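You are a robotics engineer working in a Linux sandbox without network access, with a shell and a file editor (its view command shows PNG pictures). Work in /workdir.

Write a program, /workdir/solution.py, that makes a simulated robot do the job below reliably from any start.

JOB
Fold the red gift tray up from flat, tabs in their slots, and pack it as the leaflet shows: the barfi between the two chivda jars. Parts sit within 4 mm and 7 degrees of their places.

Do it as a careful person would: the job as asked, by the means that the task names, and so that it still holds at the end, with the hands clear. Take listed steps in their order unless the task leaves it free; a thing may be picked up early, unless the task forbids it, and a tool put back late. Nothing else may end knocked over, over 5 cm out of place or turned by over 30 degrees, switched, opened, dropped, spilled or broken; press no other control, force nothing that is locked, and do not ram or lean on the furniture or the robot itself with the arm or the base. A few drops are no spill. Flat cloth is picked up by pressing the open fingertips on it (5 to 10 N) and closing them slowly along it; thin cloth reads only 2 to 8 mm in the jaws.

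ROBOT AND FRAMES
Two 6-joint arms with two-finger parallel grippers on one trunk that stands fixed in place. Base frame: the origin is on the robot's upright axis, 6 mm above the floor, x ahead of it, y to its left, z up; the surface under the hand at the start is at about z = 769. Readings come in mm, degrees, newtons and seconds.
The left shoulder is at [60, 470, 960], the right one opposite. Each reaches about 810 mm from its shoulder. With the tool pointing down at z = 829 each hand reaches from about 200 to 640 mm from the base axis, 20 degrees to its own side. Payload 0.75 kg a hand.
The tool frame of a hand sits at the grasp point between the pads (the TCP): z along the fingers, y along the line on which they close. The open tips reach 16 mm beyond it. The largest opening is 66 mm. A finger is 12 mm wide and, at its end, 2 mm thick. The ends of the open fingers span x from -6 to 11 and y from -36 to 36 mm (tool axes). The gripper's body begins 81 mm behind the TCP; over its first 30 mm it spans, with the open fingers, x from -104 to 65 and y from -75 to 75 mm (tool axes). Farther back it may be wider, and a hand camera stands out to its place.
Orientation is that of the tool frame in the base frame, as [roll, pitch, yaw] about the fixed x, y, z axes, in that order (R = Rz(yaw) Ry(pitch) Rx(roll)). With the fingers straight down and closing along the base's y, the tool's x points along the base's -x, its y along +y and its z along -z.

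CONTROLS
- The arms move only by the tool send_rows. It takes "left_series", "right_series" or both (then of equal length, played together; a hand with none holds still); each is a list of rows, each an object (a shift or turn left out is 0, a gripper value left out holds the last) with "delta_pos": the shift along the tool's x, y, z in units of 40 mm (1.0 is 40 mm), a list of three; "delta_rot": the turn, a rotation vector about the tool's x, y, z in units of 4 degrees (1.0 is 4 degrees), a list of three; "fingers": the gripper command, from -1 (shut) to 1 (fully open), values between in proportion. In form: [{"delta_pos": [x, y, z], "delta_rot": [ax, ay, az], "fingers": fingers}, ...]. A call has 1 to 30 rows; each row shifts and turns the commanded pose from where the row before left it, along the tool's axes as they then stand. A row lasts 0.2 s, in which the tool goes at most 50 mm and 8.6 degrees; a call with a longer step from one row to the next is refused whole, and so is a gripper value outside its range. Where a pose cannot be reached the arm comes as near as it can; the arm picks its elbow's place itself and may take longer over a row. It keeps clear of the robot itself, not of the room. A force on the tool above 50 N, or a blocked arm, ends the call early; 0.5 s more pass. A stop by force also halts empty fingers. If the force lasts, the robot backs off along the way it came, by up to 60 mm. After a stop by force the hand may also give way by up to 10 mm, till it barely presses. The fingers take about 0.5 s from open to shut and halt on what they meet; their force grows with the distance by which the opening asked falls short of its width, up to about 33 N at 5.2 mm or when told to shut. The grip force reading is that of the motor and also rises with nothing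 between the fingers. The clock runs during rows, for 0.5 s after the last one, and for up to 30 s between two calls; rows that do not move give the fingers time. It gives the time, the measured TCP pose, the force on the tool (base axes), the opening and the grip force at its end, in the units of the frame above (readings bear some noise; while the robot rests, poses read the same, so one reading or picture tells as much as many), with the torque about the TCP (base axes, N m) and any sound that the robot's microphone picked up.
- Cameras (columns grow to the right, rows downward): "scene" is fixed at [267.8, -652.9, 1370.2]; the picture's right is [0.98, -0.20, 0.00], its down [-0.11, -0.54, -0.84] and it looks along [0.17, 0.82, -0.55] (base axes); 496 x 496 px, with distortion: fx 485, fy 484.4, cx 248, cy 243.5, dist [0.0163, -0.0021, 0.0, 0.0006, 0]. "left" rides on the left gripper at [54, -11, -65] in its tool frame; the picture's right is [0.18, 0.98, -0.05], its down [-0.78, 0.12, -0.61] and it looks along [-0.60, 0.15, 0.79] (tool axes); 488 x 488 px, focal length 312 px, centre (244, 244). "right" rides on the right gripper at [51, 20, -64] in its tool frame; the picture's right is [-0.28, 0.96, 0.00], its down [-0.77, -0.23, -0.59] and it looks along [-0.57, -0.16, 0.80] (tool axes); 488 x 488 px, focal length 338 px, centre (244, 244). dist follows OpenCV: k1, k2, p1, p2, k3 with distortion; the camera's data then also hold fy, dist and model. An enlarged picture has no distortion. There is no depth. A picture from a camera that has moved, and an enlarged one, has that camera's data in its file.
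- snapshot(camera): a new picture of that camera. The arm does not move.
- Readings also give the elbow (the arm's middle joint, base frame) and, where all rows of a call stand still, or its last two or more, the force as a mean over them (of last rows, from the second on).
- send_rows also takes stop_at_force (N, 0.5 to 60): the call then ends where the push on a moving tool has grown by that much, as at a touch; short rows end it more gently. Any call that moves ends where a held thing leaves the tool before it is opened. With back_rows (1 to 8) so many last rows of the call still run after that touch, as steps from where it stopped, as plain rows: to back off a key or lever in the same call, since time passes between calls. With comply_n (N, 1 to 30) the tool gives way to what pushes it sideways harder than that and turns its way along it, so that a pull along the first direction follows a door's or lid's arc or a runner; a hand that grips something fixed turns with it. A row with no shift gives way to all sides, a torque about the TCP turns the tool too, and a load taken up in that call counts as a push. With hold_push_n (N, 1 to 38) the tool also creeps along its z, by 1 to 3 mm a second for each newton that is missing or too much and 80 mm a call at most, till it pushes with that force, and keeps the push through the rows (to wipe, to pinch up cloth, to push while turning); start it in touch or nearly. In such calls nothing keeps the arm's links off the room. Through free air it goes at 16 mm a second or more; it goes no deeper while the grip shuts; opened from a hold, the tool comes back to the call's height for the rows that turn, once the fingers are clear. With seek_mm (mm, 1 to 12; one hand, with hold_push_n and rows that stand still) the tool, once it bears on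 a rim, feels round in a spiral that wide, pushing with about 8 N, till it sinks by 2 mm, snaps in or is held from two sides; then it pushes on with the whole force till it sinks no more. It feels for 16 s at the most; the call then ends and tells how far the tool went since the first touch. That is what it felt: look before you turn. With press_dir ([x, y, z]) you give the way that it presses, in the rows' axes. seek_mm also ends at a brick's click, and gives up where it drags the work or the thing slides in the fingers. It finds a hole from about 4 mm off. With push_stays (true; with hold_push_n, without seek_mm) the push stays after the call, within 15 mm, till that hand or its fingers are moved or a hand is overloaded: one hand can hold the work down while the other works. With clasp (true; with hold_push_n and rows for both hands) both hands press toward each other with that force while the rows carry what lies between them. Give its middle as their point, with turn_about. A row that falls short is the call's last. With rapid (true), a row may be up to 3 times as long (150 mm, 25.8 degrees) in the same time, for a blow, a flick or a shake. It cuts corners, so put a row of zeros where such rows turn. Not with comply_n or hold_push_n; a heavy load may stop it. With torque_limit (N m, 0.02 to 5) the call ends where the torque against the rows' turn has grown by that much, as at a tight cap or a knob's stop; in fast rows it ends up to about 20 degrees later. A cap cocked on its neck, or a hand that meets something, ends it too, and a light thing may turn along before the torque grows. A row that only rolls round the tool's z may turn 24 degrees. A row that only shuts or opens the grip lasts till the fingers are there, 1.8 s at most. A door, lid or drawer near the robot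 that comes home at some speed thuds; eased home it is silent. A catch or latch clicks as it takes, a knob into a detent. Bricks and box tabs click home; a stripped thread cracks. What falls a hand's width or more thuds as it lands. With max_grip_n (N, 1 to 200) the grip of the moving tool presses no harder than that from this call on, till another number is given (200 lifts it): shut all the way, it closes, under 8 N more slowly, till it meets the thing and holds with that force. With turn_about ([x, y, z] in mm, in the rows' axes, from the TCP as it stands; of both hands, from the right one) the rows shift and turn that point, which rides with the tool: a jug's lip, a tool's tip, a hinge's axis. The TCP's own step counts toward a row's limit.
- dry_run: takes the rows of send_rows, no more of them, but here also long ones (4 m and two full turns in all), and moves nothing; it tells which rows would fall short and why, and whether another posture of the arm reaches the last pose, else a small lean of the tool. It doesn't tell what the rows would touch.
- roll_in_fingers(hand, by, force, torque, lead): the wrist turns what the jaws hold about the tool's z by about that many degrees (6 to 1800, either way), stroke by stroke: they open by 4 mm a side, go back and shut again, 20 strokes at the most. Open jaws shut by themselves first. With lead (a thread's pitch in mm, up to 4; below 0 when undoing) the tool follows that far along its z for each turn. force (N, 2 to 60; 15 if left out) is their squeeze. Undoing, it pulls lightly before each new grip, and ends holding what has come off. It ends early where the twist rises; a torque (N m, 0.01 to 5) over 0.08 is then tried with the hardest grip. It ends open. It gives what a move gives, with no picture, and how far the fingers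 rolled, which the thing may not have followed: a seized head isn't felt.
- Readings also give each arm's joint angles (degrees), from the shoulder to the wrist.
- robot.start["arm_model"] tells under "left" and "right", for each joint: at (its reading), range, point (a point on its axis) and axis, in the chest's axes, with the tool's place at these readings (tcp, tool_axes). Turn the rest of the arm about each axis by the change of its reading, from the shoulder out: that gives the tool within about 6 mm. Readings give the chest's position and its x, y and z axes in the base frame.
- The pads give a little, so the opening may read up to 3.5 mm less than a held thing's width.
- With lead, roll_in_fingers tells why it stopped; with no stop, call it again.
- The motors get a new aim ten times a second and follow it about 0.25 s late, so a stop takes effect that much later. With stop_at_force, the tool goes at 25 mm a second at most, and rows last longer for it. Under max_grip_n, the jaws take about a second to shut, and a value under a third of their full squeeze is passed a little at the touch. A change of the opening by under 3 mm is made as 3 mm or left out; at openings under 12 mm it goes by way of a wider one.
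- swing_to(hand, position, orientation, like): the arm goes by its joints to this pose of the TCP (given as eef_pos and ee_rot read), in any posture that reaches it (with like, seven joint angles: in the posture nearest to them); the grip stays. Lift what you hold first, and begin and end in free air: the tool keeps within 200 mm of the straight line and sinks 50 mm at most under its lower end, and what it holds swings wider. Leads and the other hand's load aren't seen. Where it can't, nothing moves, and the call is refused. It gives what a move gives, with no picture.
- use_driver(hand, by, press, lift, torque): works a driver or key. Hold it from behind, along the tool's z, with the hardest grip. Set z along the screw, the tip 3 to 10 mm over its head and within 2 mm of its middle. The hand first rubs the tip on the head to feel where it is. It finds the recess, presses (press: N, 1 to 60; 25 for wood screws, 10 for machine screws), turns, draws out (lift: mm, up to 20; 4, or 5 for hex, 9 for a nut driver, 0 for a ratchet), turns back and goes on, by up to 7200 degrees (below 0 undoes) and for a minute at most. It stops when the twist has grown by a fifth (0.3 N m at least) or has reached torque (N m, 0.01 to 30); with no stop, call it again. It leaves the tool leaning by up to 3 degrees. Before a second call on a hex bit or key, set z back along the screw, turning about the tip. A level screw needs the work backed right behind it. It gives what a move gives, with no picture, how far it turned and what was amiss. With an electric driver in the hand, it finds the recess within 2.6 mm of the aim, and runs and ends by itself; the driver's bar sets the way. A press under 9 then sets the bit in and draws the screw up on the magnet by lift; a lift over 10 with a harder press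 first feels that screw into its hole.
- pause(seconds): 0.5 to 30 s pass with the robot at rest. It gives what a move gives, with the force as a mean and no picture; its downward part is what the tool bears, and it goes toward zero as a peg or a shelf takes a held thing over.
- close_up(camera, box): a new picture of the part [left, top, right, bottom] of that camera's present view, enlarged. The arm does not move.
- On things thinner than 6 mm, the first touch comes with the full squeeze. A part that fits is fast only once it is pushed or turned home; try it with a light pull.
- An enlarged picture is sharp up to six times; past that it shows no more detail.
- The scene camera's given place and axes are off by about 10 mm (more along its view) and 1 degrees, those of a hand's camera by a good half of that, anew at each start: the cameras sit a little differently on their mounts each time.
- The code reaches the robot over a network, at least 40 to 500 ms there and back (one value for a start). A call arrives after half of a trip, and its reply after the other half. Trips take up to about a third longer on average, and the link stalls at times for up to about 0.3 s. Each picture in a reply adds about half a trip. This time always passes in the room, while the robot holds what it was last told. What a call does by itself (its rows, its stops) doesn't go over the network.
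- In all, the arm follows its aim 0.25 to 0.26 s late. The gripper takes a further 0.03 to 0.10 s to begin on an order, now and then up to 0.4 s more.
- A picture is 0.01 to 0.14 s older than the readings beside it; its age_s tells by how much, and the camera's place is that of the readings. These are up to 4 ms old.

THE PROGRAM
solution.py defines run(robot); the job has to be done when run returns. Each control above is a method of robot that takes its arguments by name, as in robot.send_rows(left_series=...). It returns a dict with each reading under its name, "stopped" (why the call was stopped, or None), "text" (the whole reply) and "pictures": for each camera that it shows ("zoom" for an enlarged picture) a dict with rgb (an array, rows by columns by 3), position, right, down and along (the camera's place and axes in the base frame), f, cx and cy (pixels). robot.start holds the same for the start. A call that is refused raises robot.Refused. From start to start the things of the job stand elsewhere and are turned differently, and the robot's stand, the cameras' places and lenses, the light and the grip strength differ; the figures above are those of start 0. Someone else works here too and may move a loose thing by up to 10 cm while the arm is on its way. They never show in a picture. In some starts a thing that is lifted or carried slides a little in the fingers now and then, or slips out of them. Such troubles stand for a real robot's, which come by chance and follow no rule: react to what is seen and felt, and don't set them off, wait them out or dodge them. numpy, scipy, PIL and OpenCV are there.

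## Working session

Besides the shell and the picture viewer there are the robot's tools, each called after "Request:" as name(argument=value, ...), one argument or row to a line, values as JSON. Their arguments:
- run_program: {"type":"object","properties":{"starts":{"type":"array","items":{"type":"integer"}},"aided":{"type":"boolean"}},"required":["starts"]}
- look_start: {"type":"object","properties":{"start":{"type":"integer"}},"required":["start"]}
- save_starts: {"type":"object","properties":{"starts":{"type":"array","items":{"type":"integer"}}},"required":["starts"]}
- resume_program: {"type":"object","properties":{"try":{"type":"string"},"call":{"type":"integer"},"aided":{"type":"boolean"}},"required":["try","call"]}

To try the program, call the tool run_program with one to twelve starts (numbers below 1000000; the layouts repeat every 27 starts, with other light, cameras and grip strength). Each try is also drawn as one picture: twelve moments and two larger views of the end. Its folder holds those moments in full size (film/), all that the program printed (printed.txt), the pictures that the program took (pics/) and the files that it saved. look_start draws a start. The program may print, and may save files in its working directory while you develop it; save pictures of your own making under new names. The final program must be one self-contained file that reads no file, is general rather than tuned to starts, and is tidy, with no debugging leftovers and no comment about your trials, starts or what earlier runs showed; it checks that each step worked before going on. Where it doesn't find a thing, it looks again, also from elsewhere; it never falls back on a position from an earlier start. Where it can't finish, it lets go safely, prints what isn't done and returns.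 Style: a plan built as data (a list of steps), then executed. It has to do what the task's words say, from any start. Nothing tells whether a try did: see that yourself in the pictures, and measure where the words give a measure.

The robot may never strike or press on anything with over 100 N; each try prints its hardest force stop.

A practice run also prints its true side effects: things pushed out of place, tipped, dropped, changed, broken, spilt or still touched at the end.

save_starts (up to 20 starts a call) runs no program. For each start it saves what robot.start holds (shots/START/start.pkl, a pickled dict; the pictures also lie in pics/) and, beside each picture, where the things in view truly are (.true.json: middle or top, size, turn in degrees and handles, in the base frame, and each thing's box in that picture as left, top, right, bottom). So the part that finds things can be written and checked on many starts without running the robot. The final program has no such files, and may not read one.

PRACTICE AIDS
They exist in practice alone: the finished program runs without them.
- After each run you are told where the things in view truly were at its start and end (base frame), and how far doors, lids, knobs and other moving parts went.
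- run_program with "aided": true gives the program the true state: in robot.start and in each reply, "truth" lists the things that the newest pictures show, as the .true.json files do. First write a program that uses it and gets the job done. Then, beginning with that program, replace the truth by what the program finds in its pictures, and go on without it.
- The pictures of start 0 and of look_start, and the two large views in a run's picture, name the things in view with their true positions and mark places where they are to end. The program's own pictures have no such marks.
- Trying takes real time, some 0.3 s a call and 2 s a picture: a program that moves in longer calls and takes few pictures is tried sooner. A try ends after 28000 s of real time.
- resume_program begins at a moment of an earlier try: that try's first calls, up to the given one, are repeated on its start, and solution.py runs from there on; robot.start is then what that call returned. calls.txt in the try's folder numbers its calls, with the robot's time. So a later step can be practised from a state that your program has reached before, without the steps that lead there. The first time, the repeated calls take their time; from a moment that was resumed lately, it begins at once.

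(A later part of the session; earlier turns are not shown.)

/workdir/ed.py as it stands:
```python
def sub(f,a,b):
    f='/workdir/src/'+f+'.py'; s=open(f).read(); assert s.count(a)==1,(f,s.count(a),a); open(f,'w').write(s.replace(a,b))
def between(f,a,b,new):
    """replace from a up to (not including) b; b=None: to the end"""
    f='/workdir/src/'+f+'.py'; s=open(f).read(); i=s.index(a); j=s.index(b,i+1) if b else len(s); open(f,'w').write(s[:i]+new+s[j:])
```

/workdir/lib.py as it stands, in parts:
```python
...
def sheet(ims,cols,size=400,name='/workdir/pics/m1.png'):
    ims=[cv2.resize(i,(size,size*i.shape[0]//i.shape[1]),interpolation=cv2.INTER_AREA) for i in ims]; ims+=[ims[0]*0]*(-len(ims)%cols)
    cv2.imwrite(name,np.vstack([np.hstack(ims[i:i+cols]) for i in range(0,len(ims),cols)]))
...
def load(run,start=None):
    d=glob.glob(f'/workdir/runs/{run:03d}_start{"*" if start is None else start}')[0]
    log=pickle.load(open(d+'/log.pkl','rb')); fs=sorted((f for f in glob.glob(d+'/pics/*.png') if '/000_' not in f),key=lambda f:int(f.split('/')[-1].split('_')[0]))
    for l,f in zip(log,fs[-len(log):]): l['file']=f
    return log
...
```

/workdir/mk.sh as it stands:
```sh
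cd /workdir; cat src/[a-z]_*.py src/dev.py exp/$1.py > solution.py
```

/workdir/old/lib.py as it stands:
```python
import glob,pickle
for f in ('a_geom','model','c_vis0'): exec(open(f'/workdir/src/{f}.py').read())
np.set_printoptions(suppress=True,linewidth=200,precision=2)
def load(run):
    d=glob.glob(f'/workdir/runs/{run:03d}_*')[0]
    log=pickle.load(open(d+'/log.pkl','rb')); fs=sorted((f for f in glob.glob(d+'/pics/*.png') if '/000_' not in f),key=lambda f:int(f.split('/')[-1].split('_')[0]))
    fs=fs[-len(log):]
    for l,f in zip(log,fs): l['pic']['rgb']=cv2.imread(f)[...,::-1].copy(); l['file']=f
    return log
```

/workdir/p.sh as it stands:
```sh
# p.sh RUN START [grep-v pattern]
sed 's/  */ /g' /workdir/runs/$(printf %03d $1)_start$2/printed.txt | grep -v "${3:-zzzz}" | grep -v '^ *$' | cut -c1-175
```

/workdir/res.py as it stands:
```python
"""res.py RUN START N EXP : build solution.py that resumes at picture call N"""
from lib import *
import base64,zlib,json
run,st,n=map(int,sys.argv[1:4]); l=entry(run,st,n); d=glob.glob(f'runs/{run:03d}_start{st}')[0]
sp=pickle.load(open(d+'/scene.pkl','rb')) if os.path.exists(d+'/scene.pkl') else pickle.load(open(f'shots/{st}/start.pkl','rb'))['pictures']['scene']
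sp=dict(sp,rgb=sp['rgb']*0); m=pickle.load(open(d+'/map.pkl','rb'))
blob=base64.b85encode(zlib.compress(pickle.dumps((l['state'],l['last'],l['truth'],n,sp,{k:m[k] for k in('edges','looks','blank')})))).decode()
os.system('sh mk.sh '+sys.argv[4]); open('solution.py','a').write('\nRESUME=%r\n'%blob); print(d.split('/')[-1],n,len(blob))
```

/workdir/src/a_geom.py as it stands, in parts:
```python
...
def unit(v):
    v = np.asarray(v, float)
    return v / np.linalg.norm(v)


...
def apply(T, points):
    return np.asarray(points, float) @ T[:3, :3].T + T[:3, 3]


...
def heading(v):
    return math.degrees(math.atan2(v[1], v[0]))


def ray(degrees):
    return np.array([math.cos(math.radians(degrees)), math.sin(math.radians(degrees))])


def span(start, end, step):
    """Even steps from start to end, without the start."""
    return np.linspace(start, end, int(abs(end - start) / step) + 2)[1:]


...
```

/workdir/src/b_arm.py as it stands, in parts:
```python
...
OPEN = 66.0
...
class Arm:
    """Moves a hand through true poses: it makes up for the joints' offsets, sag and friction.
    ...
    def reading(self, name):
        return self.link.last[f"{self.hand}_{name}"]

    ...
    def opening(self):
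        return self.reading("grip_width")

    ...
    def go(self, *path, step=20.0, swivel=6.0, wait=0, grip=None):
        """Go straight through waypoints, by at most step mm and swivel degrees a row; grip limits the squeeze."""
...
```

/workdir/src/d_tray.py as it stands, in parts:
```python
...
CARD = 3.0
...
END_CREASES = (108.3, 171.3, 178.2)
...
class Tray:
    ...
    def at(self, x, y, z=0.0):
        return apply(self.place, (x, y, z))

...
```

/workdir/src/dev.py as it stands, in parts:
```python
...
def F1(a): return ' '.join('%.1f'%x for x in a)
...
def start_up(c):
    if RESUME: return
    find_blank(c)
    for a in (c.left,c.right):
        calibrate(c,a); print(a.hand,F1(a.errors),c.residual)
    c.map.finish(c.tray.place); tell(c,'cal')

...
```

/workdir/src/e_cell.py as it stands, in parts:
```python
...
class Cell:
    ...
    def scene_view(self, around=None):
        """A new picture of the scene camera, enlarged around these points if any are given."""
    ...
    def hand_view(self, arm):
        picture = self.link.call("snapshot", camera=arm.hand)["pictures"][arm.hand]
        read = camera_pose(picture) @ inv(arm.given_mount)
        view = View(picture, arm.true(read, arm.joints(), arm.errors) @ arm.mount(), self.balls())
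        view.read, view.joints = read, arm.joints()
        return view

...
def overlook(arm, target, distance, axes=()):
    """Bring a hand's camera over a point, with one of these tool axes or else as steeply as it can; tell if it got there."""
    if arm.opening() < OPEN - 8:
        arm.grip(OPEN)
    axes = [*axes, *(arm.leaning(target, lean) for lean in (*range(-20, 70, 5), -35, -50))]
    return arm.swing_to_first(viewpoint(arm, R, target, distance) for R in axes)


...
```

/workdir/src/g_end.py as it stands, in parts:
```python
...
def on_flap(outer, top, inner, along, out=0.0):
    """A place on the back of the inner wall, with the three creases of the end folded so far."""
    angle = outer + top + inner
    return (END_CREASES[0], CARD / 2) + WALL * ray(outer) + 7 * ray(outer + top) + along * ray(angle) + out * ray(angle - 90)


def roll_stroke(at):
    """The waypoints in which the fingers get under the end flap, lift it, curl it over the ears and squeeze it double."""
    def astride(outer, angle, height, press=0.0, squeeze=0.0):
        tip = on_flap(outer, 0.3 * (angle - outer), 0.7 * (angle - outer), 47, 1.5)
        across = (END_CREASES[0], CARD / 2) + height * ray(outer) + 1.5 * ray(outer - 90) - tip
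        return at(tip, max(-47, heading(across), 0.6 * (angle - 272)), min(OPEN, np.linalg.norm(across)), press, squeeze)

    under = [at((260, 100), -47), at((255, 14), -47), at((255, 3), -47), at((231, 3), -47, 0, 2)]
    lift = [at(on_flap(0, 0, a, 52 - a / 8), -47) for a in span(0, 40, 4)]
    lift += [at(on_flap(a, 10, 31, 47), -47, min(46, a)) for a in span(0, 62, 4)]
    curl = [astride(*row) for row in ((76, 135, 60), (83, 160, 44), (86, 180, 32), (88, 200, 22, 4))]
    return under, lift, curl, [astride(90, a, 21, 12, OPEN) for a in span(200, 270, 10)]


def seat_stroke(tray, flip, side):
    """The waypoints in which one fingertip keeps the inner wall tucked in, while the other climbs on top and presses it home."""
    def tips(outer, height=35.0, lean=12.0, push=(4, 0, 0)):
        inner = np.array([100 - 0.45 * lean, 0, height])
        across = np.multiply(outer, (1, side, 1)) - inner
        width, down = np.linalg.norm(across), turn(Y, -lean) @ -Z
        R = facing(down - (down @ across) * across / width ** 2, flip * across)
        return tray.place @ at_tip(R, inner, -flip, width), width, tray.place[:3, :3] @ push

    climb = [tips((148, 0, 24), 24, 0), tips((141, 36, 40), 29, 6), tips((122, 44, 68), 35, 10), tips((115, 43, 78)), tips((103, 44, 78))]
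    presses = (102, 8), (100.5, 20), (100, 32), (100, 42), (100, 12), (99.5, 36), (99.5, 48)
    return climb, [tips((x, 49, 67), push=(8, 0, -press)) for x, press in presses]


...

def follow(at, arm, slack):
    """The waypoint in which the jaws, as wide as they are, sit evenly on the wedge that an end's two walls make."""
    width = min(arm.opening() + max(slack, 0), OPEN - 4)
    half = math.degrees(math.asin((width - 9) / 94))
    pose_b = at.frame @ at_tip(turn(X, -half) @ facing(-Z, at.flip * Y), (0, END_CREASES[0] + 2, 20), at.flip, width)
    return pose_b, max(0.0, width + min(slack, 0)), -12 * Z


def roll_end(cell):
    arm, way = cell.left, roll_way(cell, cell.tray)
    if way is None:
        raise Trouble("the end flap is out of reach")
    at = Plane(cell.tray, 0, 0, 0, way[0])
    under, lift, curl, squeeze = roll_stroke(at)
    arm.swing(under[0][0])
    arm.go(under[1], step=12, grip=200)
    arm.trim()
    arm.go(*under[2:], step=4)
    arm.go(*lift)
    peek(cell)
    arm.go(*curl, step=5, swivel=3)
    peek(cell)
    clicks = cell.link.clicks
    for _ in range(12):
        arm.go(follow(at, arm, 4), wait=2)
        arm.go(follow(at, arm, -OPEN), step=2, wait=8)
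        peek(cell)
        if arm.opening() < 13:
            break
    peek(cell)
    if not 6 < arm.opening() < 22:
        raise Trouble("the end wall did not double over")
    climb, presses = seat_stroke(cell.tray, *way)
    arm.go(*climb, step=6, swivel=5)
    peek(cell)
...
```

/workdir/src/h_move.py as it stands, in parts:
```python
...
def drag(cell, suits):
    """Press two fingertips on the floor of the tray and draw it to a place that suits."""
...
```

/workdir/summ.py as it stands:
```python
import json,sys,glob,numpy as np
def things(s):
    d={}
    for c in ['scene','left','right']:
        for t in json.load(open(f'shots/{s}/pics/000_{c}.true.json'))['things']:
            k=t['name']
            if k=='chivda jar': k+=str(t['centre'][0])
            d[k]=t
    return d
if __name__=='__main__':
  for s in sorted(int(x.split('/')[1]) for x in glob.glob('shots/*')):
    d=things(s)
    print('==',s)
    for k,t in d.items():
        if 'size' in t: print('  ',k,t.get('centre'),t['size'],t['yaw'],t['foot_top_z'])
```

```bash
cd /workdir && python3 - <<'E'
from ed import *
between('g_end','def roll_stroke(','def seat_stroke(','''def roll_stroke(at):
    """The waypoints in which the fingers get under the end flap, lift it, and curl it over the ears."""
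    def astride(outer, angle, height, press=0.0):
        tip = on_flap(outer, 0.3 * (angle - outer), 0.7 * (angle - outer), 47, 1.5)
        across = (END_CREASES[0], CARD / 2) + height * ray(outer) + 1.5 * ray(outer - 90) - tip
        return at(tip, max(-47, heading(across), 0.6 * (angle - 272)), min(OPEN, np.linalg.norm(across)), press)

    under = [at((260, 100), -47), at((255, 14), -47), at((255, 3), -47), at((231, 3), -47, 0, 2)]
    lift = [at(on_flap(0, 0, a, 52 - a / 8), -47) for a in span(0, 40, 4)]
    lift += [at(on_flap(a, 10, 31, 47), -47, min(46, a)) for a in span(0, 62, 4)]
    return under, lift, [astride(*row) for row in ((76, 135, 60), (83, 160, 44), (86, 180, 32), (88, 200, 22, 4))]


def on_wedge(at, width, squeeze=0.0):
    """The waypoint in which jaws this wide sit evenly on the wedge that the two walls of an end make."""
    lean = -math.degrees(math.asin((width - 9) / 94))
    return at((END_CREASES[0] + 2, 20) - width * ray(lean), lean, width, np.interp(width, (15, 40), (4, 12)), squeeze)


''')
between('g_end','def follow(','def roll_end(','')
sub('g_end','under, lift, curl, squeeze = roll_stroke(at)','under, lift, curl = roll_stroke(at)')
sub('g_end','''    for _ in range(12):
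        arm.go(follow(at, arm, 4), wait=2)
        arm.go(follow(at, arm, -OPEN), step=2, wait=8)
''','''    for _ in range(10):  # each squeeze draws the ears a little further down
        arm.go(on_wedge(at, min(arm.opening() + 4, OPEN - 4)), wait=2)
        arm.go(on_wedge(at, arm.opening(), OPEN), step=2, wait=8)
''')
E
cat > exp/e7.py <<'E'
_g=Arm.go
def g2(a,*p,**k):
    if len(p)>3 and k.get('step')==12:
        for q in p: _g(a,q,**k); print('    ',F1(a.way))
    else: _g(a,*p,**k)
Arm.go=g2
def trial(c):
    drag(c,suits_walls)
E
python3 res.py 57 16 40 e7; cat runs/057_start16/calls.txt | tail -6
```

```text
057_start16 40 45819
38 54.0 s swing_to
39 57.2 s swing_to
40 57.3 s snapshot
41 59.2 s send_rows
42 60.7 s send_rows
43 62.0 s send_rows
```

Request:
resume_program(
  try="057_start16",
  call=40,
  aided=true,
)

```text
start 16: the program ran to its end; ended at 65 s after 6 calls; force stops 1, the hardest at 50 N; side effects: gift is still touched; picture: runs/065_start16/film.png
truly, at the start (base frame, mm): gift tray middle [325.0, 264.0, 731.0], turned -87.0 degrees; barfi pack middle [534.0, -114.0, 755.0], turned -124.0 degrees; chivda jar middle [362.0, -111.0, 765.0], turned 133.0 degrees; chivda jar middle [442.0, -100.0, 765.0], turned 131.0 degrees; gift tray right outer wall middle [333.0, 125.0, 731.0], turned to 0.0 degrees (shut 90.0, open 0.0); gift tray right wall top middle [335.0, 90.0, 731.0], turned to 0.0 degrees (shut 90.0, open 0.0); snack board middle [443.0, -111.0, 735.0], turned -85.0 degrees; gift tray right front ear middle [234.0, 123.0, 731.0], turned to 0.0 degrees (shut 90.0, open 0.0); gift tray right inner wall middle [337.0, 55.0, 731.0], turned to 0.0 degrees (shut 90.0, open 0.0); gift tray right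 back ear middle [432.0, 134.0, 731.0], turned to 0.0 degrees (shut 90.0, open 0.0); gift tray front wall middle [224.0, 258.0, 731.0], turned to 0.0 degrees (shut 90.0, open 0.0); gift tray back wall middle [425.0, 270.0, 731.0], turned to 0.0 degrees (shut 90.0, open 0.0); gift tray left outer wall middle [317.0, 404.0, 731.0], turned to 0.0 degrees (shut 90.0, open 0.0); gift tray left front ear middle [218.0, 394.0, 731.0], turned to 0.0 degrees (shut 90.0, open 0.0); gift tray left back ear middle [416.0, 406.0, 731.0], turned to 0.0 degrees (shut 90.0, open 0.0); gift tray left wall top middle [315.0, 439.0, 731.0], turned to 0.0 degrees (shut 90.0, open 0.0)
truly, at the end (base frame, mm): gift tray middle [335.0, 263.0, 731.0], turned -87.0 degrees; barfi pack middle [534.0, -114.0, 755.0], turned -124.0 degrees; chivda jar middle [362.0, -111.0, 765.0], turned 133.0 degrees; chivda jar middle [442.0, -100.0, 765.0], turned 131.0 degrees; gift tray front wall middle [234.0, 258.0, 731.0], turned to 0.1 degrees (shut 90.0, open 0.0); gift tray left outer wall middle [327.0, 403.0, 731.0], turned to 0.0 degrees (shut 90.0, open 0.0); gift tray back wall middle [435.0, 269.0, 731.0], turned to 0.1 degrees (shut 90.0, open 0.0); gift tray left front ear middle [228.0, 394.0, 731.0], turned to 0.0 degrees (shut 90.0, open 0.0); gift tray left wall top middle [325.0, 438.0, 731.0], turned to 0.0 degrees (shut 90.0, open 0.0); gift tray left back ear middle [426.0, 405.0, 731.0], turned to 0.0 degrees (shut 90.0, open 0.0); gift tray left inner wall middle [323.0, 472.0, 731.0], turned to -0.0 degrees (shut 90.0, open 0.0); gift tray right outer wall middle [343.0, 124.0, 731.0], turned to 0.1 degrees (shut 90.0, open 0.0); gift tray right front ear middle [243.0, 122.0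, 731.0], turned to 0.1 degrees (shut 90.0, open 0.0); gift tray right back ear middle [442.0, 133.0, 731.0], turned to 0.1 degrees (shut 90.0, open 0.0); gift tray right wall top middle [345.0, 89.0, 731.0], turned to 0.0 degrees (shut 90.0, open 0.0); gift tray right inner wall middle [347.0, 55.0, 731.0], turned to -0.0 degrees (shut 90.0, open 0.0)
truly, parts that move: gift tray right outer wall turns from 90 (shut) to 0 (open) degrees: 0 at the start, 0 to 0.1 on the way, 0.1 at the end; gift tray right wall top turns from 90 (shut) to 0 (open) degrees: 0 at the start, 0 to 0 on the way, 0 at the end; gift tray right front ear turns from 90 (shut) to 0 (open) degrees: 0 at the start, 0 to 0.1 on the way, 0.1 at the end; gift tray right inner wall turns from 90 (shut) to 0 (open) degrees: 0 at the start, 0 to 0 on the way, -0 at the end; gift tray right back ear turns from 90 (shut) to 0 (open) degrees: 0 at the start, 0 to 0.1 on the way, 0.1 at the end; gift tray front wall turns from 90 (shut) to 0 (open) degrees: 0 at the start, 0 to 0.1 on the way, 0.1 at the end; gift tray back wall turns from 90 (shut) to 0 (open) degrees: 0 at the start, 0 to 0.1 on the way, 0.1 at the end; gift tray left outer wall turns from 90 (shut) to 0 (open) degrees: 0 at the start, 0 to 0 on the way, 0 at the end
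```

```bash
cd /workdir && sh p.sh 65 16 '^('
```

```text
#42 t59 glance l at 327 262 93 | 0 0 0 0 0 0 0 0 0 0 0 0 | ex 0.96 || err 0.2 0.3 0.0 -0.1 | 0 0 0 0 0 0 0 0 0 0 0 0
 #43 l g2 tips 16.5 38.6 14.8 / 63.7 1.4 14.9 err 0.3 0.3 -0.2 F 0 -2 3 w 60.0 0.0
 #44 l g2 tips 17.1 39.3 3.9 / 64.0 2.2 4.0 err 0.7 1.1 0.9 F 1 -2 26 w 59.7 0.1
 #45 l g2 tips 18.3 35.6 3.9 / 64.0 -1.1 3.7 err 1.8 13.3 0.7 F 5 24 40 w 58.6 0.0
 -1.0 1.0 -1.0 -1.0 1.0 -1.0
 STOPPED stopped in row 3 (left hand): the force on the tool passed its limit at 50 N (the readings are from after the stop); the commanded pose is now the measured one
 #46 l g2 tips 16.0 27.7 4.1 / 62.8 -9.9 3.9 err 0.0 0.0 0.0 F -3 -6 -1 w 60.1 0.2
FAIL Trouble('the left hand was stopped: stopped in row 3 (left hand): the force on the tool passed its limit at 50 N (the readings are from after the stop); the commanded pos
```

```bash
cd /workdir && python3 - <<'E'
from ed import *
between('h_move','''    arm.go((path[0], 60), (path[0], 60, -22''','''    before, moved = ''','''    press = 14
    arm.go((path[0], 60), (path[0], 60, -press * Z), step=6)
    for S, T in zip(path, path[1:]):
        arm.go((T, 60, 4 * unit(T[:3, 3] - S[:3, 3]) - press * Z), step=10)
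        press = np.clip(press + 0.6 * (18 - arm.reading("force")[2]), 2, 24)
''')
E
cat > exp/e7.py <<'E'
def trial(c):
    VERB[0]=0; start_up(c); c.scene_view()
    P=[apply(c.W,t['centre']) for t in [TRUTH['barfi pack']]+TRUTH['jars']['all']]
    c.scene_view(np.vstack([np.array(P)+60,np.array(P)-60]))
    for p,d in [(np.mean(P,0),330)]+[(p,180) for p in P]:
        if overlook(c.right,p,d): c.hand_view(c.right)
E
sh mk.sh e7
```

```text
(no output)
```

Request:
run_program(
  starts=[7,8,12,22,25,19],
  aided=true,
)

```text
start 7: the program ran to its end; ended at 79 s after 50 calls; force stops 0; side effects: none; picture: runs/066_start7/film.png
truly, at the start (base frame, mm): gift tray middle [423.0, 322.0, 777.0], turned -89.0 degrees; barfi pack middle [606.0, -58.0, 802.0], turned 19.0 degrees; chivda jar middle [440.0, 0.0, 811.0], turned 123.0 degrees; chivda jar middle [505.0, -27.0, 811.0], turned 100.0 degrees; gift tray right front ear middle [327.0, 184.0, 777.0], turned to 0.0 degrees (shut 90.0, open 0.0); gift tray right outer wall middle [426.0, 182.0, 777.0], turned to 0.0 degrees (shut 90.0, open 0.0); gift tray right wall top middle [427.0, 147.0, 777.0], turned to 0.0 degrees (shut 90.0, open 0.0); gift tray front wall middle [322.0, 320.0, 777.0], turned to 0.0 degrees (shut 90.0, open 0.0); gift tray right inner wall middle [428.0, 113.0, 777.0], turned to 0.0 degrees (shut 90.0, open 0.0); gift tray right back ear middle [525.0, 188.0, 777.0], turned to 0.0 degrees (shut 90.0, open 0.0); gift tray back wall middle [524.0, 324.0, 777.0], turned to 0.0 degrees (shut 90.0, open 0.0); gift tray left front ear middle [321.0, 456.0, 777.0], turned to 0.0 degrees (shut 90.0, open 0.0); gift tray left outer wall middle [420.0, 462.0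, 777.0], turned to 0.0 degrees (shut 90.0, open 0.0); snack board middle [518.0, -19.0, 781.0], turned -98.0 degrees; gift tray left wall top middle [419.0, 497.0, 777.0], turned to 0.0 degrees (shut 90.0, open 0.0); gift tray left back ear middle [519.0, 460.0, 777.0], turned to 0.0 degrees (shut 90.0, open 0.0)
truly, at the end (base frame, mm): gift tray middle [423.0, 322.0, 777.0], turned -89.0 degrees; barfi pack middle [606.0, -58.0, 802.0], turned 19.0 degrees; chivda jar middle [416.0, -19.0, 811.0], turned 125.0 degrees; chivda jar middle [505.0, -27.0, 811.0], turned 100.0 degrees; snack board middle [518.0, -19.0, 781.0], turned -98.0 degrees; gift tray right inner wall middle [428.0, 113.0, 777.0], turned to 0.0 degrees (shut 90.0, open 0.0); gift tray right wall top middle [427.0, 147.0, 777.0], turned to 0.0 degrees (shut 90.0, open 0.0); gift tray right outer wall middle [426.0, 182.0, 777.0], turned to 0.0 degrees (shut 90.0, open 0.0); gift tray right back ear middle [525.0, 188.0, 777.0], turned to 0.0 degrees (shut 90.0, open 0.0); gift tray right front ear middle [327.0, 184.0, 777.0], turned to 0.0 degrees (shut 90.0, open 0.0); gift tray front wall middle [322.0, 320.0, 777.0], turned to 0.0 degrees (shut 90.0, open 0.0); tumbler middle [850.0, -46.0, 822.0], turned -178.0 degrees; gift tray back wall middle [524.0, 324.0, 777.0], turned to 0.0 degrees (shut 90.0, open 0.0); gift tray left front ear middle [321.0, 456.0, 777.0], turned to 0.0 degrees (shut 90.0, open 0.0)
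truly, parts that move: gift tray right front ear turns from 90 (shut) to 0 (open) degrees: 0 at the start, 0 to 0 on the way, 0 at the end; gift tray right outer wall turns from 90 (shut) to 0 (open) degrees: 0 at the start, 0 to 0 on the way, 0 at the end; gift tray right wall top turns from 90 (shut) to 0 (open) degrees: 0 at the start, 0 to 0 on the way, 0 at the end; gift tray front wall turns from 90 (shut) to 0 (open) degrees: 0 at the start, 0 to 0 on the way, 0 at the end; gift tray right inner wall turns from 90 (shut) to 0 (open) degrees: 0 at the start, 0 to 0 on the way, 0 at the end; gift tray right back ear turns from 90 (shut) to 0 (open) degrees: 0 at the start, 0 to 0 on the way, 0 at the end; gift tray back wall turns from 90 (shut) to 0 (open) degrees: 0 at the start, 0 to 0 on the way, 0 at the end; gift tray left front ear turns from 90 (shut) to 0 (open) degrees: 0 at the start, 0 to 0 on the way, 0 at the end

start 8: the program ran to its end; ended at 77 s after 50 calls; force stops 0; side effects: none; picture: runs/066_start8/film.png
truly, at the start (base frame, mm): gift tray middle [477.0, 176.0, 801.0], turned -90.0 degrees; barfi pack middle [691.0, -263.0, 826.0], turned 165.0 degrees; chivda jar middle [491.0, -208.0, 835.0], turned -50.0 degrees; chivda jar middle [605.0, -262.0, 835.0], turned -161.0 degrees; gift tray right front ear middle [377.0, 40.0, 801.0], turned to 0.0 degrees (shut 90.0, open 0.0); gift tray front wall middle [376.0, 176.0, 801.0], turned to 0.0 degrees (shut 90.0, open 0.0); gift tray right outer wall middle [476.0, 36.0, 801.0], turned to 0.0 degrees (shut 90.0, open 0.0); gift tray right wall top middle [476.0, 1.0, 801.0], turned to 0.0 degrees (shut 90.0, open 0.0); gift tray right inner wall middle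 [476.0, -33.0, 801.0], turned to 0.0 degrees (shut 90.0, open 0.0); gift tray left front ear middle [378.0, 312.0, 801.0], turned to 0.0 degrees (shut 90.0, open 0.0); gift tray right back ear middle [575.0, 39.0, 801.0], turned to 0.0 degrees (shut 90.0, open 0.0); gift tray back wall middle [577.0, 175.0, 801.0], turned to 0.0 degrees (shut 90.0, open 0.0); gift tray left outer wall middle [478.0, 316.0, 801.0], turned to 0.0 degrees (shut 90.0, open 0.0); gift tray left wall top middle [478.0, 351.0, 801.0], turned to 0.0 degrees (shut 90.0, open 0.0)
truly, at the end (base frame, mm): gift tray middle [477.0, 176.0, 801.0], turned -90.0 degrees; barfi pack middle [691.0, -263.0, 826.0], turned 165.0 degrees; chivda jar middle [491.0, -208.0, 835.0], turned -50.0 degrees; chivda jar middle [566.0, -215.0, 835.0], turned -163.0 degrees; snack board middle [593.0, -242.0, 805.0], turned -100.0 degrees; tumbler middle [678.0, -483.0, 845.0], turned -52.0 degrees; gift tray left front ear middle [378.0, 312.0, 801.0], turned to 0.0 degrees (shut 90.0, open 0.0); gift tray right inner wall middle [476.0, -33.0, 801.0], turned to 0.0 degrees (shut 90.0, open 0.0); gift tray left inner wall middle [478.0, 385.0, 801.0], turned to 0.0 degrees (shut 90.0, open 0.0); gift tray left wall top middle [478.0, 351.0, 801.0], turned to 0.0 degrees (shut 90.0, open 0.0); gift tray left outer wall middle [478.0, 316.0, 801.0], turned to 0.0 degrees (shut 90.0, open 0.0); gift tray right wall top middle [476.0, 1.0, 801.0], turned to 0.0 degrees (shut 90.0, open 0.0); gift tray front wall middle [376.0, 176.0, 801.0], turned to 0.0 degrees (shut 90.0, open 0.0); gift tray right back ear middle [575.0, 39.0, 801.0], turned to 0.0 degrees (shut 90.0, open 0.0); gift tray right outer wall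 middle [476.0, 36.0, 801.0], turned to 0.0 degrees (shut 90.0, open 0.0); kitchen roll middle [883.0, -123.0, 914.0], turned 134.0 degrees
truly, parts that move: gift tray right front ear turns from 90 (shut) to 0 (open) degrees: 0 at the start, 0 to 0 on the way, 0 at the end; gift tray front wall turns from 90 (shut) to 0 (open) degrees: 0 at the start, 0 to 0 on the way, 0 at the end; gift tray right outer wall turns from 90 (shut) to 0 (open) degrees: 0 at the start, 0 to 0 on the way, 0 at the end; gift tray right wall top turns from 90 (shut) to 0 (open) degrees: 0 at the start, 0 to 0 on the way, 0 at the end; gift tray right inner wall turns from 90 (shut) to 0 (open) degrees: 0 at the start, 0 to 0 on the way, 0 at the end; gift tray left front ear turns from 90 (shut) to 0 (open) degrees: 0 at the start, 0 to 0 on the way, 0 at the end; gift tray right back ear turns from 90 (shut) to 0 (open) degrees: 0 at the start, 0 to 0 on the way, 0 at the end; gift tray back wall turns from 90 (shut) to 0 (open) degrees: 0 at the start, 0 to 0 on the way, 0 at the end

start 12: the program ran to its end; ended at 67 s after 46 calls; force stops 0; side effects: none; picture: runs/066_start12/film.png
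truly, at the start (base frame, mm): gift tray middle [523.0, 208.0, 794.0], turned -72.0 degrees; barfi pack middle [664.0, -114.0, 818.0], turned -134.0 degrees; chivda jar middle [460.0, -116.0, 828.0], turned 102.0 degrees; chivda jar middle [566.0, -144.0, 828.0], turned -145.0 degrees; gift tray front wall middle [428.0, 176.0, 794.0], turned to 0.0 degrees (shut 90.0, open 0.0); gift tray left front ear middle [386.0, 305.0, 794.0], turned to 0.0 degrees (shut 90.0, open 0.0); gift tray right front ear middle [472.0, 47.0, 794.0], turned to 0.0 degrees (shut 90.0, open 0.0); snack board middle [558.0, -133.0, 797.0], turned -89.0 degrees; gift tray left outer wall middle [479.0, 341.0, 794.0], turned to 0.0 degrees (shut 90.0, open 0.0); gift tray right outer wall middle [568.0, 75.0, 794.0], turned to 0.0 degrees (shut 90.0, open 0.0); gift tray right inner wall middle [590.0, 9.0, 794.0], turned to 0.0 degrees (shut 90.0, open 0.0); gift tray right wall top middle [579.0, 42.0, 794.0], turned to 0.0 degrees (shut 90.0, open 0.0); gift tray left wall top middle [468.0, 374.0, 794.0], turned to 0.0 degrees (shut 90.0, open 0.0); gift tray left inner wall middle [457.0, 406.0, 794.0], turned to 0.0 degrees (shut 90.0, open 0.0); gift tray back wall middle [619.0, 240.0, 794.0], turned to 0.0 degrees (shut 90.0, open 0.0); gift tray left back ear middle [574.0, 368.0, 794.0], turned to 0.0 degrees (shut 90.0, open 0.0)
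truly, at the end (base frame, mm): gift tray middle [523.0, 208.0, 794.0], turned -72.0 degrees; barfi pack middle [664.0, -114.0, 818.0], turned -134.0 degrees; chivda jar middle [460.0, -116.0, 828.0], turned 102.0 degrees; chivda jar middle [566.0, -144.0, 828.0], turned -145.0 degrees; snack board middle [558.0, -133.0, 797.0], turned -89.0 degrees; gift tray right inner wall middle [590.0, 9.0, 794.0], turned to 0.0 degrees (shut 90.0, open 0.0); gift tray right wall top middle [579.0, 42.0, 794.0], turned to 0.0 degrees (shut 90.0, open 0.0); gift tray right front ear middle [472.0, 47.0, 794.0], turned to 0.0 degrees (shut 90.0, open 0.0); gift tray right outer wall middle [568.0, 75.0, 794.0], turned to 0.0 degrees (shut 90.0, open 0.0); gift tray right back ear middle [661.0, 110.0, 794.0], turned to 0.0 degrees (shut 90.0, open 0.0); tumbler middle [866.0, -220.0, 838.0], turned 157.0 degrees; gift tray left front ear middle [386.0, 305.0, 794.0], turned to 0.0 degrees (shut 90.0, open 0.0); gift tray front wall middle [428.0, 176.0, 794.0], turned to 0.0 degrees (shut 90.0, open 0.0); gift tray left inner wall middle [457.0, 406.0, 794.0], turned to 0.0 degrees (shut 90.0, open 0.0); gift tray back wall middle [619.0, 240.0, 794.0], turned to 0.0 degrees (shut 90.0, open 0.0); gift tray left wall top middle [468.0, 374.0, 794.0], turned to 0.0 degrees (shut 90.0, open 0.0)
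truly, parts that move: gift tray front wall turns from 90 (shut) to 0 (open) degrees: 0 at the start, 0 to 0 on the way, 0 at the end; gift tray left front ear turns from 90 (shut) to 0 (open) degrees: 0 at the start, 0 to 0 on the way, 0 at the end; gift tray right front ear turns from 90 (shut) to 0 (open) degrees: 0 at the start, 0 to 0 on the way, 0 at the end; gift tray left outer wall turns from 90 (shut) to 0 (open) degrees: 0 at the start, 0 to 0 on the way, 0 at the end; gift tray right outer wall turns from 90 (shut) to 0 (open) degrees: 0 at the start, 0 to 0 on the way, 0 at the end; gift tray right inner wall turns from 90 (shut) to 0 (open) degrees: 0 at the start, 0 to 0 on the way, 0 at the end; gift tray right wall top turns from 90 (shut) to 0 (open) degrees: 0 at the start, 0 to 0 on the way, 0 at the end; gift tray left wall top turns from 90 (shut) to 0 (open) degrees: 0 at the start, 0 to 0 on the way, 0 at the end

start 22: the program ran to its end; ended at 75 s after 50 calls; force stops 0; side effects: none; picture: runs/066_start22/film.png
truly, at the start (base frame, mm): gift tray middle [453.0, 68.0, 782.0], turned -87.0 degrees; barfi pack middle [582.0, -321.0, 805.0], turned -68.0 degrees; chivda jar middle [400.0, -328.0, 815.0], turned -176.0 degrees; chivda jar middle [510.0, -326.0, 815.0], turned 177.0 degrees; gift tray front wall middle [353.0, 64.0, 782.0], turned to 0.0 degrees (shut 90.0, open 0.0); gift tray right front ear middle [360.0, -72.0, 782.0], turned to 0.0 degrees (shut 90.0, open 0.0); gift tray left front ear middle [348.0, 200.0, 782.0], turned to 0.0 degrees (shut 90.0, open 0.0); gift tray right outer wall middle [460.0, -72.0, 782.0], turned to 0.0 degrees (shut 90.0, open 0.0); gift tray left outer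 wall middle [447.0, 208.0, 782.0], turned to 0.0 degrees (shut 90.0, open 0.0); gift tray right wall top middle [461.0, -107.0, 782.0], turned to 0.0 degrees (shut 90.0, open 0.0); kitchen roll middle [488.0, -573.0, 895.0], turned 40.0 degrees; gift tray back wall middle [554.0, 73.0, 782.0], turned to 0.0 degrees (shut 90.0, open 0.0); gift tray left wall top middle [446.0, 243.0, 782.0], turned to 0.0 degrees (shut 90.0, open 0.0); gift tray right inner wall middle [463.0, -141.0, 782.0], turned to 0.0 degrees (shut 90.0, open 0.0); gift tray right back ear middle [559.0, -63.0, 782.0], turned to 0.0 degrees (shut 90.0, open 0.0); gift tray left inner wall middle [444.0, 277.0, 782.0], turned to 0.0 degrees (shut 90.0, open 0.0)
truly, at the end (base frame, mm): gift tray middle [453.0, 68.0, 782.0], turned -87.0 degrees; barfi pack middle [582.0, -321.0, 805.0], turned -68.0 degrees; chivda jar middle [400.0, -328.0, 815.0], turned -176.0 degrees; chivda jar middle [510.0, -326.0, 815.0], turned 177.0 degrees; snack board middle [487.0, -340.0, 785.0], turned -85.0 degrees; gift tray right inner wall middle [463.0, -141.0, 782.0], turned to 0.0 degrees (shut 90.0, open 0.0); gift tray right wall top middle [461.0, -107.0, 782.0], turned to 0.0 degrees (shut 90.0, open 0.0); press plunger middle [618.0, -524.0, 864.0], turned -92.0 degrees; kitchen roll middle [488.0, -573.0, 895.0], turned 40.0 degrees; gift tray right outer wall middle [460.0, -72.0, 782.0], turned to 0.0 degrees (shut 90.0, open 0.0); gift tray right back ear middle [559.0, -63.0, 782.0], turned to 0.0 degrees (shut 90.0, open 0.0); gift tray right front ear middle [360.0, -72.0, 782.0], turned to 0.0 degrees (shut 90.0, open 0.0); gift tray left inner wall middle [444.0, 277.0, 782.0], turned to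 0.0 degrees (shut 90.0, open 0.0); gift tray left front ear middle [348.0, 200.0, 782.0], turned to 0.0 degrees (shut 90.0, open 0.0); gift tray left wall top middle [446.0, 243.0, 782.0], turned to 0.0 degrees (shut 90.0, open 0.0); gift tray left outer wall middle [447.0, 208.0, 782.0], turned to 0.0 degrees (shut 90.0, open 0.0)
truly, parts that move: gift tray front wall turns from 90 (shut) to 0 (open) degrees: 0 at the start, 0 to 0 on the way, 0 at the end; gift tray right front ear turns from 90 (shut) to 0 (open) degrees: 0 at the start, 0 to 0 on the way, 0 at the end; gift tray left front ear turns from 90 (shut) to 0 (open) degrees: 0 at the start, 0 to 0 on the way, 0 at the end; gift tray right outer wall turns from 90 (shut) to 0 (open) degrees: 0 at the start, 0 to 0 on the way, 0 at the end; gift tray left outer wall turns from 90 (shut) to 0 (open) degrees: 0 at the start, 0 to 0 on the way, 0 at the end; gift tray right wall top turns from 90 (shut) to 0 (open) degrees: 0 at the start, 0 to 0 on the way, 0 at the end; gift tray back wall turns from 90 (shut) to 0 (open) degrees: 0 at the start, 0 to 0 on the way, 0 at the end; gift tray left wall top turns from 90 (shut) to 0 (open) degrees: 0 at the start, 0 to 0 on the way, 0 at the end

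start 25: the program ran to its end; ended at 68 s after 48 calls; force stops 0; side effects: none; picture: runs/066_start25/film.png
truly, at the start (base frame, mm): gift tray middle [400.0, 222.0, 720.0], turned -74.0 degrees; barfi pack middle [509.0, -157.0, 745.0], turned 124.0 degrees; chivda jar middle [374.0, -204.0, 754.0], turned -68.0 degrees; chivda jar middle [455.0, -186.0, 754.0], turned 41.0 degrees; gift tray back wall middle [496.0, 250.0, 720.0], turned to 0.0 degrees (shut 90.0, open 0.0); gift tray front wall middle [303.0, 193.0, 720.0], turned to 0.0 degrees (shut 90.0, open 0.0); gift tray right outer wall middle [439.0, 87.0, 720.0], turned to 0.0 degrees (shut 90.0, open 0.0); gift tray right back ear middle [533.0, 119.0, 720.0], turned to 0.0 degrees (shut 90.0, open 0.0); gift tray left outer wall middle [360.0, 356.0, 720.0], turned to 0.0 degrees (shut 90.0, open 0.0); gift tray right wall top middle [449.0, 54.0, 720.0], turned to 0.0 degrees (shut 90.0, open 0.0); gift tray right front ear middle [343.0, 63.0, 720.0], turned to 0.0 degrees (shut 90.0, open 0.0); gift tray left back ear middle [456.0, 380.0, 720.0], turned to 0.0 degrees (shut 90.0, open 0.0); gift tray left wall top middle [350.0, 390.0, 720.0], turned to 0.0 degrees (shut 90.0, open 0.0); gift tray right inner wall middle [459.0, 21.0, 720.0], turned to 0.0 degrees (shut 90.0, open 0.0); gift tray left front ear middle [266.0, 324.0, 720.0], turned to 0.0 degrees (shut 90.0, open 0.0); snack board middle [440.0, -182.0, 724.0], turned -80.0 degrees
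truly, at the end (base frame, mm): gift tray middle [400.0, 222.0, 720.0], turned -74.0 degrees; barfi pack middle [509.0, -157.0, 745.0], turned 124.0 degrees; chivda jar middle [374.0, -204.0, 754.0], turned -68.0 degrees; chivda jar middle [455.0, -186.0, 754.0], turned 41.0 degrees; snack board middle [440.0, -182.0, 724.0], turned -80.0 degrees; gift tray right inner wall middle [459.0, 21.0, 720.0], turned to 0.0 degrees (shut 90.0, open 0.0); gift tray right wall top middle [449.0, 54.0, 720.0], turned to 0.0 degrees (shut 90.0, open 0.0); gift tray right front ear middle [343.0, 63.0, 720.0], turned to 0.0 degrees (shut 90.0, open 0.0); gift tray right outer wall middle [439.0, 87.0, 720.0], turned to 0.0 degrees (shut 90.0, open 0.0); kitchen roll middle [713.0, -364.0, 833.0], turned 104.0 degrees; gift tray left front ear middle [266.0, 324.0, 720.0], turned to 0.0 degrees (shut 90.0, open 0.0); gift tray right back ear middle [533.0, 119.0, 720.0], turned to 0.0 degrees (shut 90.0, open 0.0); gift tray front wall middle [303.0, 193.0, 720.0], turned to 0.0 degrees (shut 90.0, open 0.0); gift tray left outer wall middle [360.0, 356.0, 720.0], turned to 0.0 degrees (shut 90.0, open 0.0); gift tray left wall top middle [350.0, 390.0, 720.0], turned to 0.0 degrees (shut 90.0, open 0.0); gift tray left inner wall middle [341.0, 422.0, 720.0], turned to 0.0 degrees (shut 90.0, open 0.0)
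truly, parts that move: gift tray back wall turns from 90 (shut) to 0 (open) degrees: 0 at the start, 0 to 0 on the way, 0 at the end; gift tray front wall turns from 90 (shut) to 0 (open) degrees: 0 at the start, 0 to 0 on the way, 0 at the end; gift tray right outer wall turns from 90 (shut) to 0 (open) degrees: 0 at the start, 0 to 0 on the way, 0 at the end; gift tray right back ear turns from 90 (shut) to 0 (open) degrees: 0 at the start, 0 to 0 on the way, 0 at the end; gift tray left outer wall turns from 90 (shut) to 0 (open) degrees: 0 at the start, 0 to 0 on the way, 0 at the end; gift tray right wall top turns from 90 (shut) to 0 (open) degrees: 0 at the start, 0 to 0 on the way, 0 at the end; gift tray right front ear turns from 90 (shut) to 0 (open) degrees: 0 at the start, 0 to 0 on the way, 0 at the end; gift tray left back ear turns from 90 (shut) to 0 (open) degrees: 0 at the start, 0 to 0 on the way, 0 at the end

start 19: the program ran to its end; ended at 82 s after 46 calls; force stops 0; side effects: none; picture: runs/066_start19/film.png
truly, at the start (base frame, mm): gift tray middle [464.0, 315.0, 800.0], turned -53.0 degrees; barfi pack middle [575.0, -93.0, 825.0], turned 11.0 degrees; chivda jar middle [353.0, -160.0, 834.0], turned 167.0 degrees; chivda jar middle [492.0, -120.0, 834.0], turned 1.0 degrees; gift tray front wall middle [384.0, 254.0, 800.0], turned to 0.0 degrees (shut 90.0, open 0.0); gift tray left front ear middle [303.0, 363.0, 800.0], turned to 0.0 degrees (shut 90.0, open 0.0); gift tray right front ear middle [468.0, 147.0, 800.0], turned to 0.0 degrees (shut 90.0, open 0.0); gift tray left outer wall middle [379.0, 427.0, 800.0], turned to 0.0 degrees (shut 90.0, open 0.0); gift tray right outer wall middle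 [549.0, 204.0, 800.0], turned to 0.0 degrees (shut 90.0, open 0.0); gift tray left wall top middle [358.0, 454.0, 800.0], turned to 0.0 degrees (shut 90.0, open 0.0); gift tray right wall top middle [570.0, 176.0, 800.0], turned to 0.0 degrees (shut 90.0, open 0.0); gift tray left inner wall middle [337.0, 482.0, 800.0], turned to 0.0 degrees (shut 90.0, open 0.0); gift tray right inner wall middle [591.0, 149.0, 800.0], turned to 0.0 degrees (shut 90.0, open 0.0); gift tray back wall middle [544.0, 377.0, 800.0], turned to 0.0 degrees (shut 90.0, open 0.0)
truly, at the end (base frame, mm): gift tray middle [464.0, 315.0, 800.0], turned -53.0 degrees; barfi pack middle [575.0, -93.0, 825.0], turned 11.0 degrees; chivda jar middle [353.0, -160.0, 834.0], turned 167.0 degrees; chivda jar middle [492.0, -120.0, 834.0], turned 1.0 degrees; snack board middle [472.0, -130.0, 804.0], turned -85.0 degrees; gift tray left front ear middle [303.0, 363.0, 800.0], turned to 0.0 degrees (shut 90.0, open 0.0); gift tray left wall top middle [358.0, 454.0, 800.0], turned to 0.0 degrees (shut 90.0, open 0.0); gift tray left inner wall middle [337.0, 482.0, 800.0], turned to 0.0 degrees (shut 90.0, open 0.0); gift tray left outer wall middle [379.0, 427.0, 800.0], turned to 0.0 degrees (shut 90.0, open 0.0); kitchen roll middle [663.0, -330.0, 914.0], turned 55.0 degrees; gift tray front wall middle [384.0, 254.0, 800.0], turned to 0.0 degrees (shut 90.0, open 0.0); gift tray left back ear middle [460.0, 484.0, 800.0], turned to 0.0 degrees (shut 90.0, open 0.0); gift tray right front ear middle [468.0, 147.0, 800.0], turned to 0.0 degrees (shut 90.0, open 0.0); gift tray right inner wall middle [591.0, 149.0, 800.0], turned to 0.0 degrees (shut 90.0, open 0.0); gift tray back wall middle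 [544.0, 377.0, 800.0], turned to 0.0 degrees (shut 90.0, open 0.0); gift tray right wall top middle [570.0, 176.0, 800.0], turned to 0.0 degrees (shut 90.0, open 0.0)
truly, parts that move: gift tray front wall turns from 90 (shut) to 0 (open) degrees: 0 at the start, 0 to 0 on the way, 0 at the end; gift tray left front ear turns from 90 (shut) to 0 (open) degrees: 0 at the start, 0 to 0 on the way, 0 at the end; gift tray right front ear turns from 90 (shut) to 0 (open) degrees: 0 at the start, 0 to 0 on the way, 0 at the end; gift tray left outer wall turns from 90 (shut) to 0 (open) degrees: 0 at the start, 0 to 0 on the way, 0 at the end; gift tray right outer wall turns from 90 (shut) to 0 (open) degrees: 0 at the start, 0 to 0 on the way, 0 at the end; gift tray left wall top turns from 90 (shut) to 0 (open) degrees: 0 at the start, 0 to 0 on the way, 0 at the end; gift tray right wall top turns from 90 (shut) to 0 (open) degrees: 0 at the start, 0 to 0 on the way, 0 at the end; gift tray left inner wall turns from 90 (shut) to 0 (open) degrees: 0 at the start, 0 to 0 on the way, 0 at the end
```

```bash
cd /workdir && cat > t10.py <<'E'
from lib import *
ims=[]
for s in (7,8,12,22,25,19):
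    L=load(66,s); k=max(i for i,l in enumerate(L) if l['cam']=='scene'); print(s,[l['n'] for l in L[k-1:]])
    ims+=[cv2.resize(cv2.imread(l['file']),(488,488)) for l in (L[k],L[k+1],L[-1])]
sheet(ims,6,270)
E
python3 t10.py
```

```text
7 [41, 42, 44, 46, 48, 50]
8 [41, 42, 44, 46, 48, 50]
12 [37, 38, 40, 42, 44, 46]
22 [41, 42, 44, 46, 48, 50]
25 [39, 40, 42, 44, 46, 48]
19 [37, 38, 40, 42, 44, 46]
```

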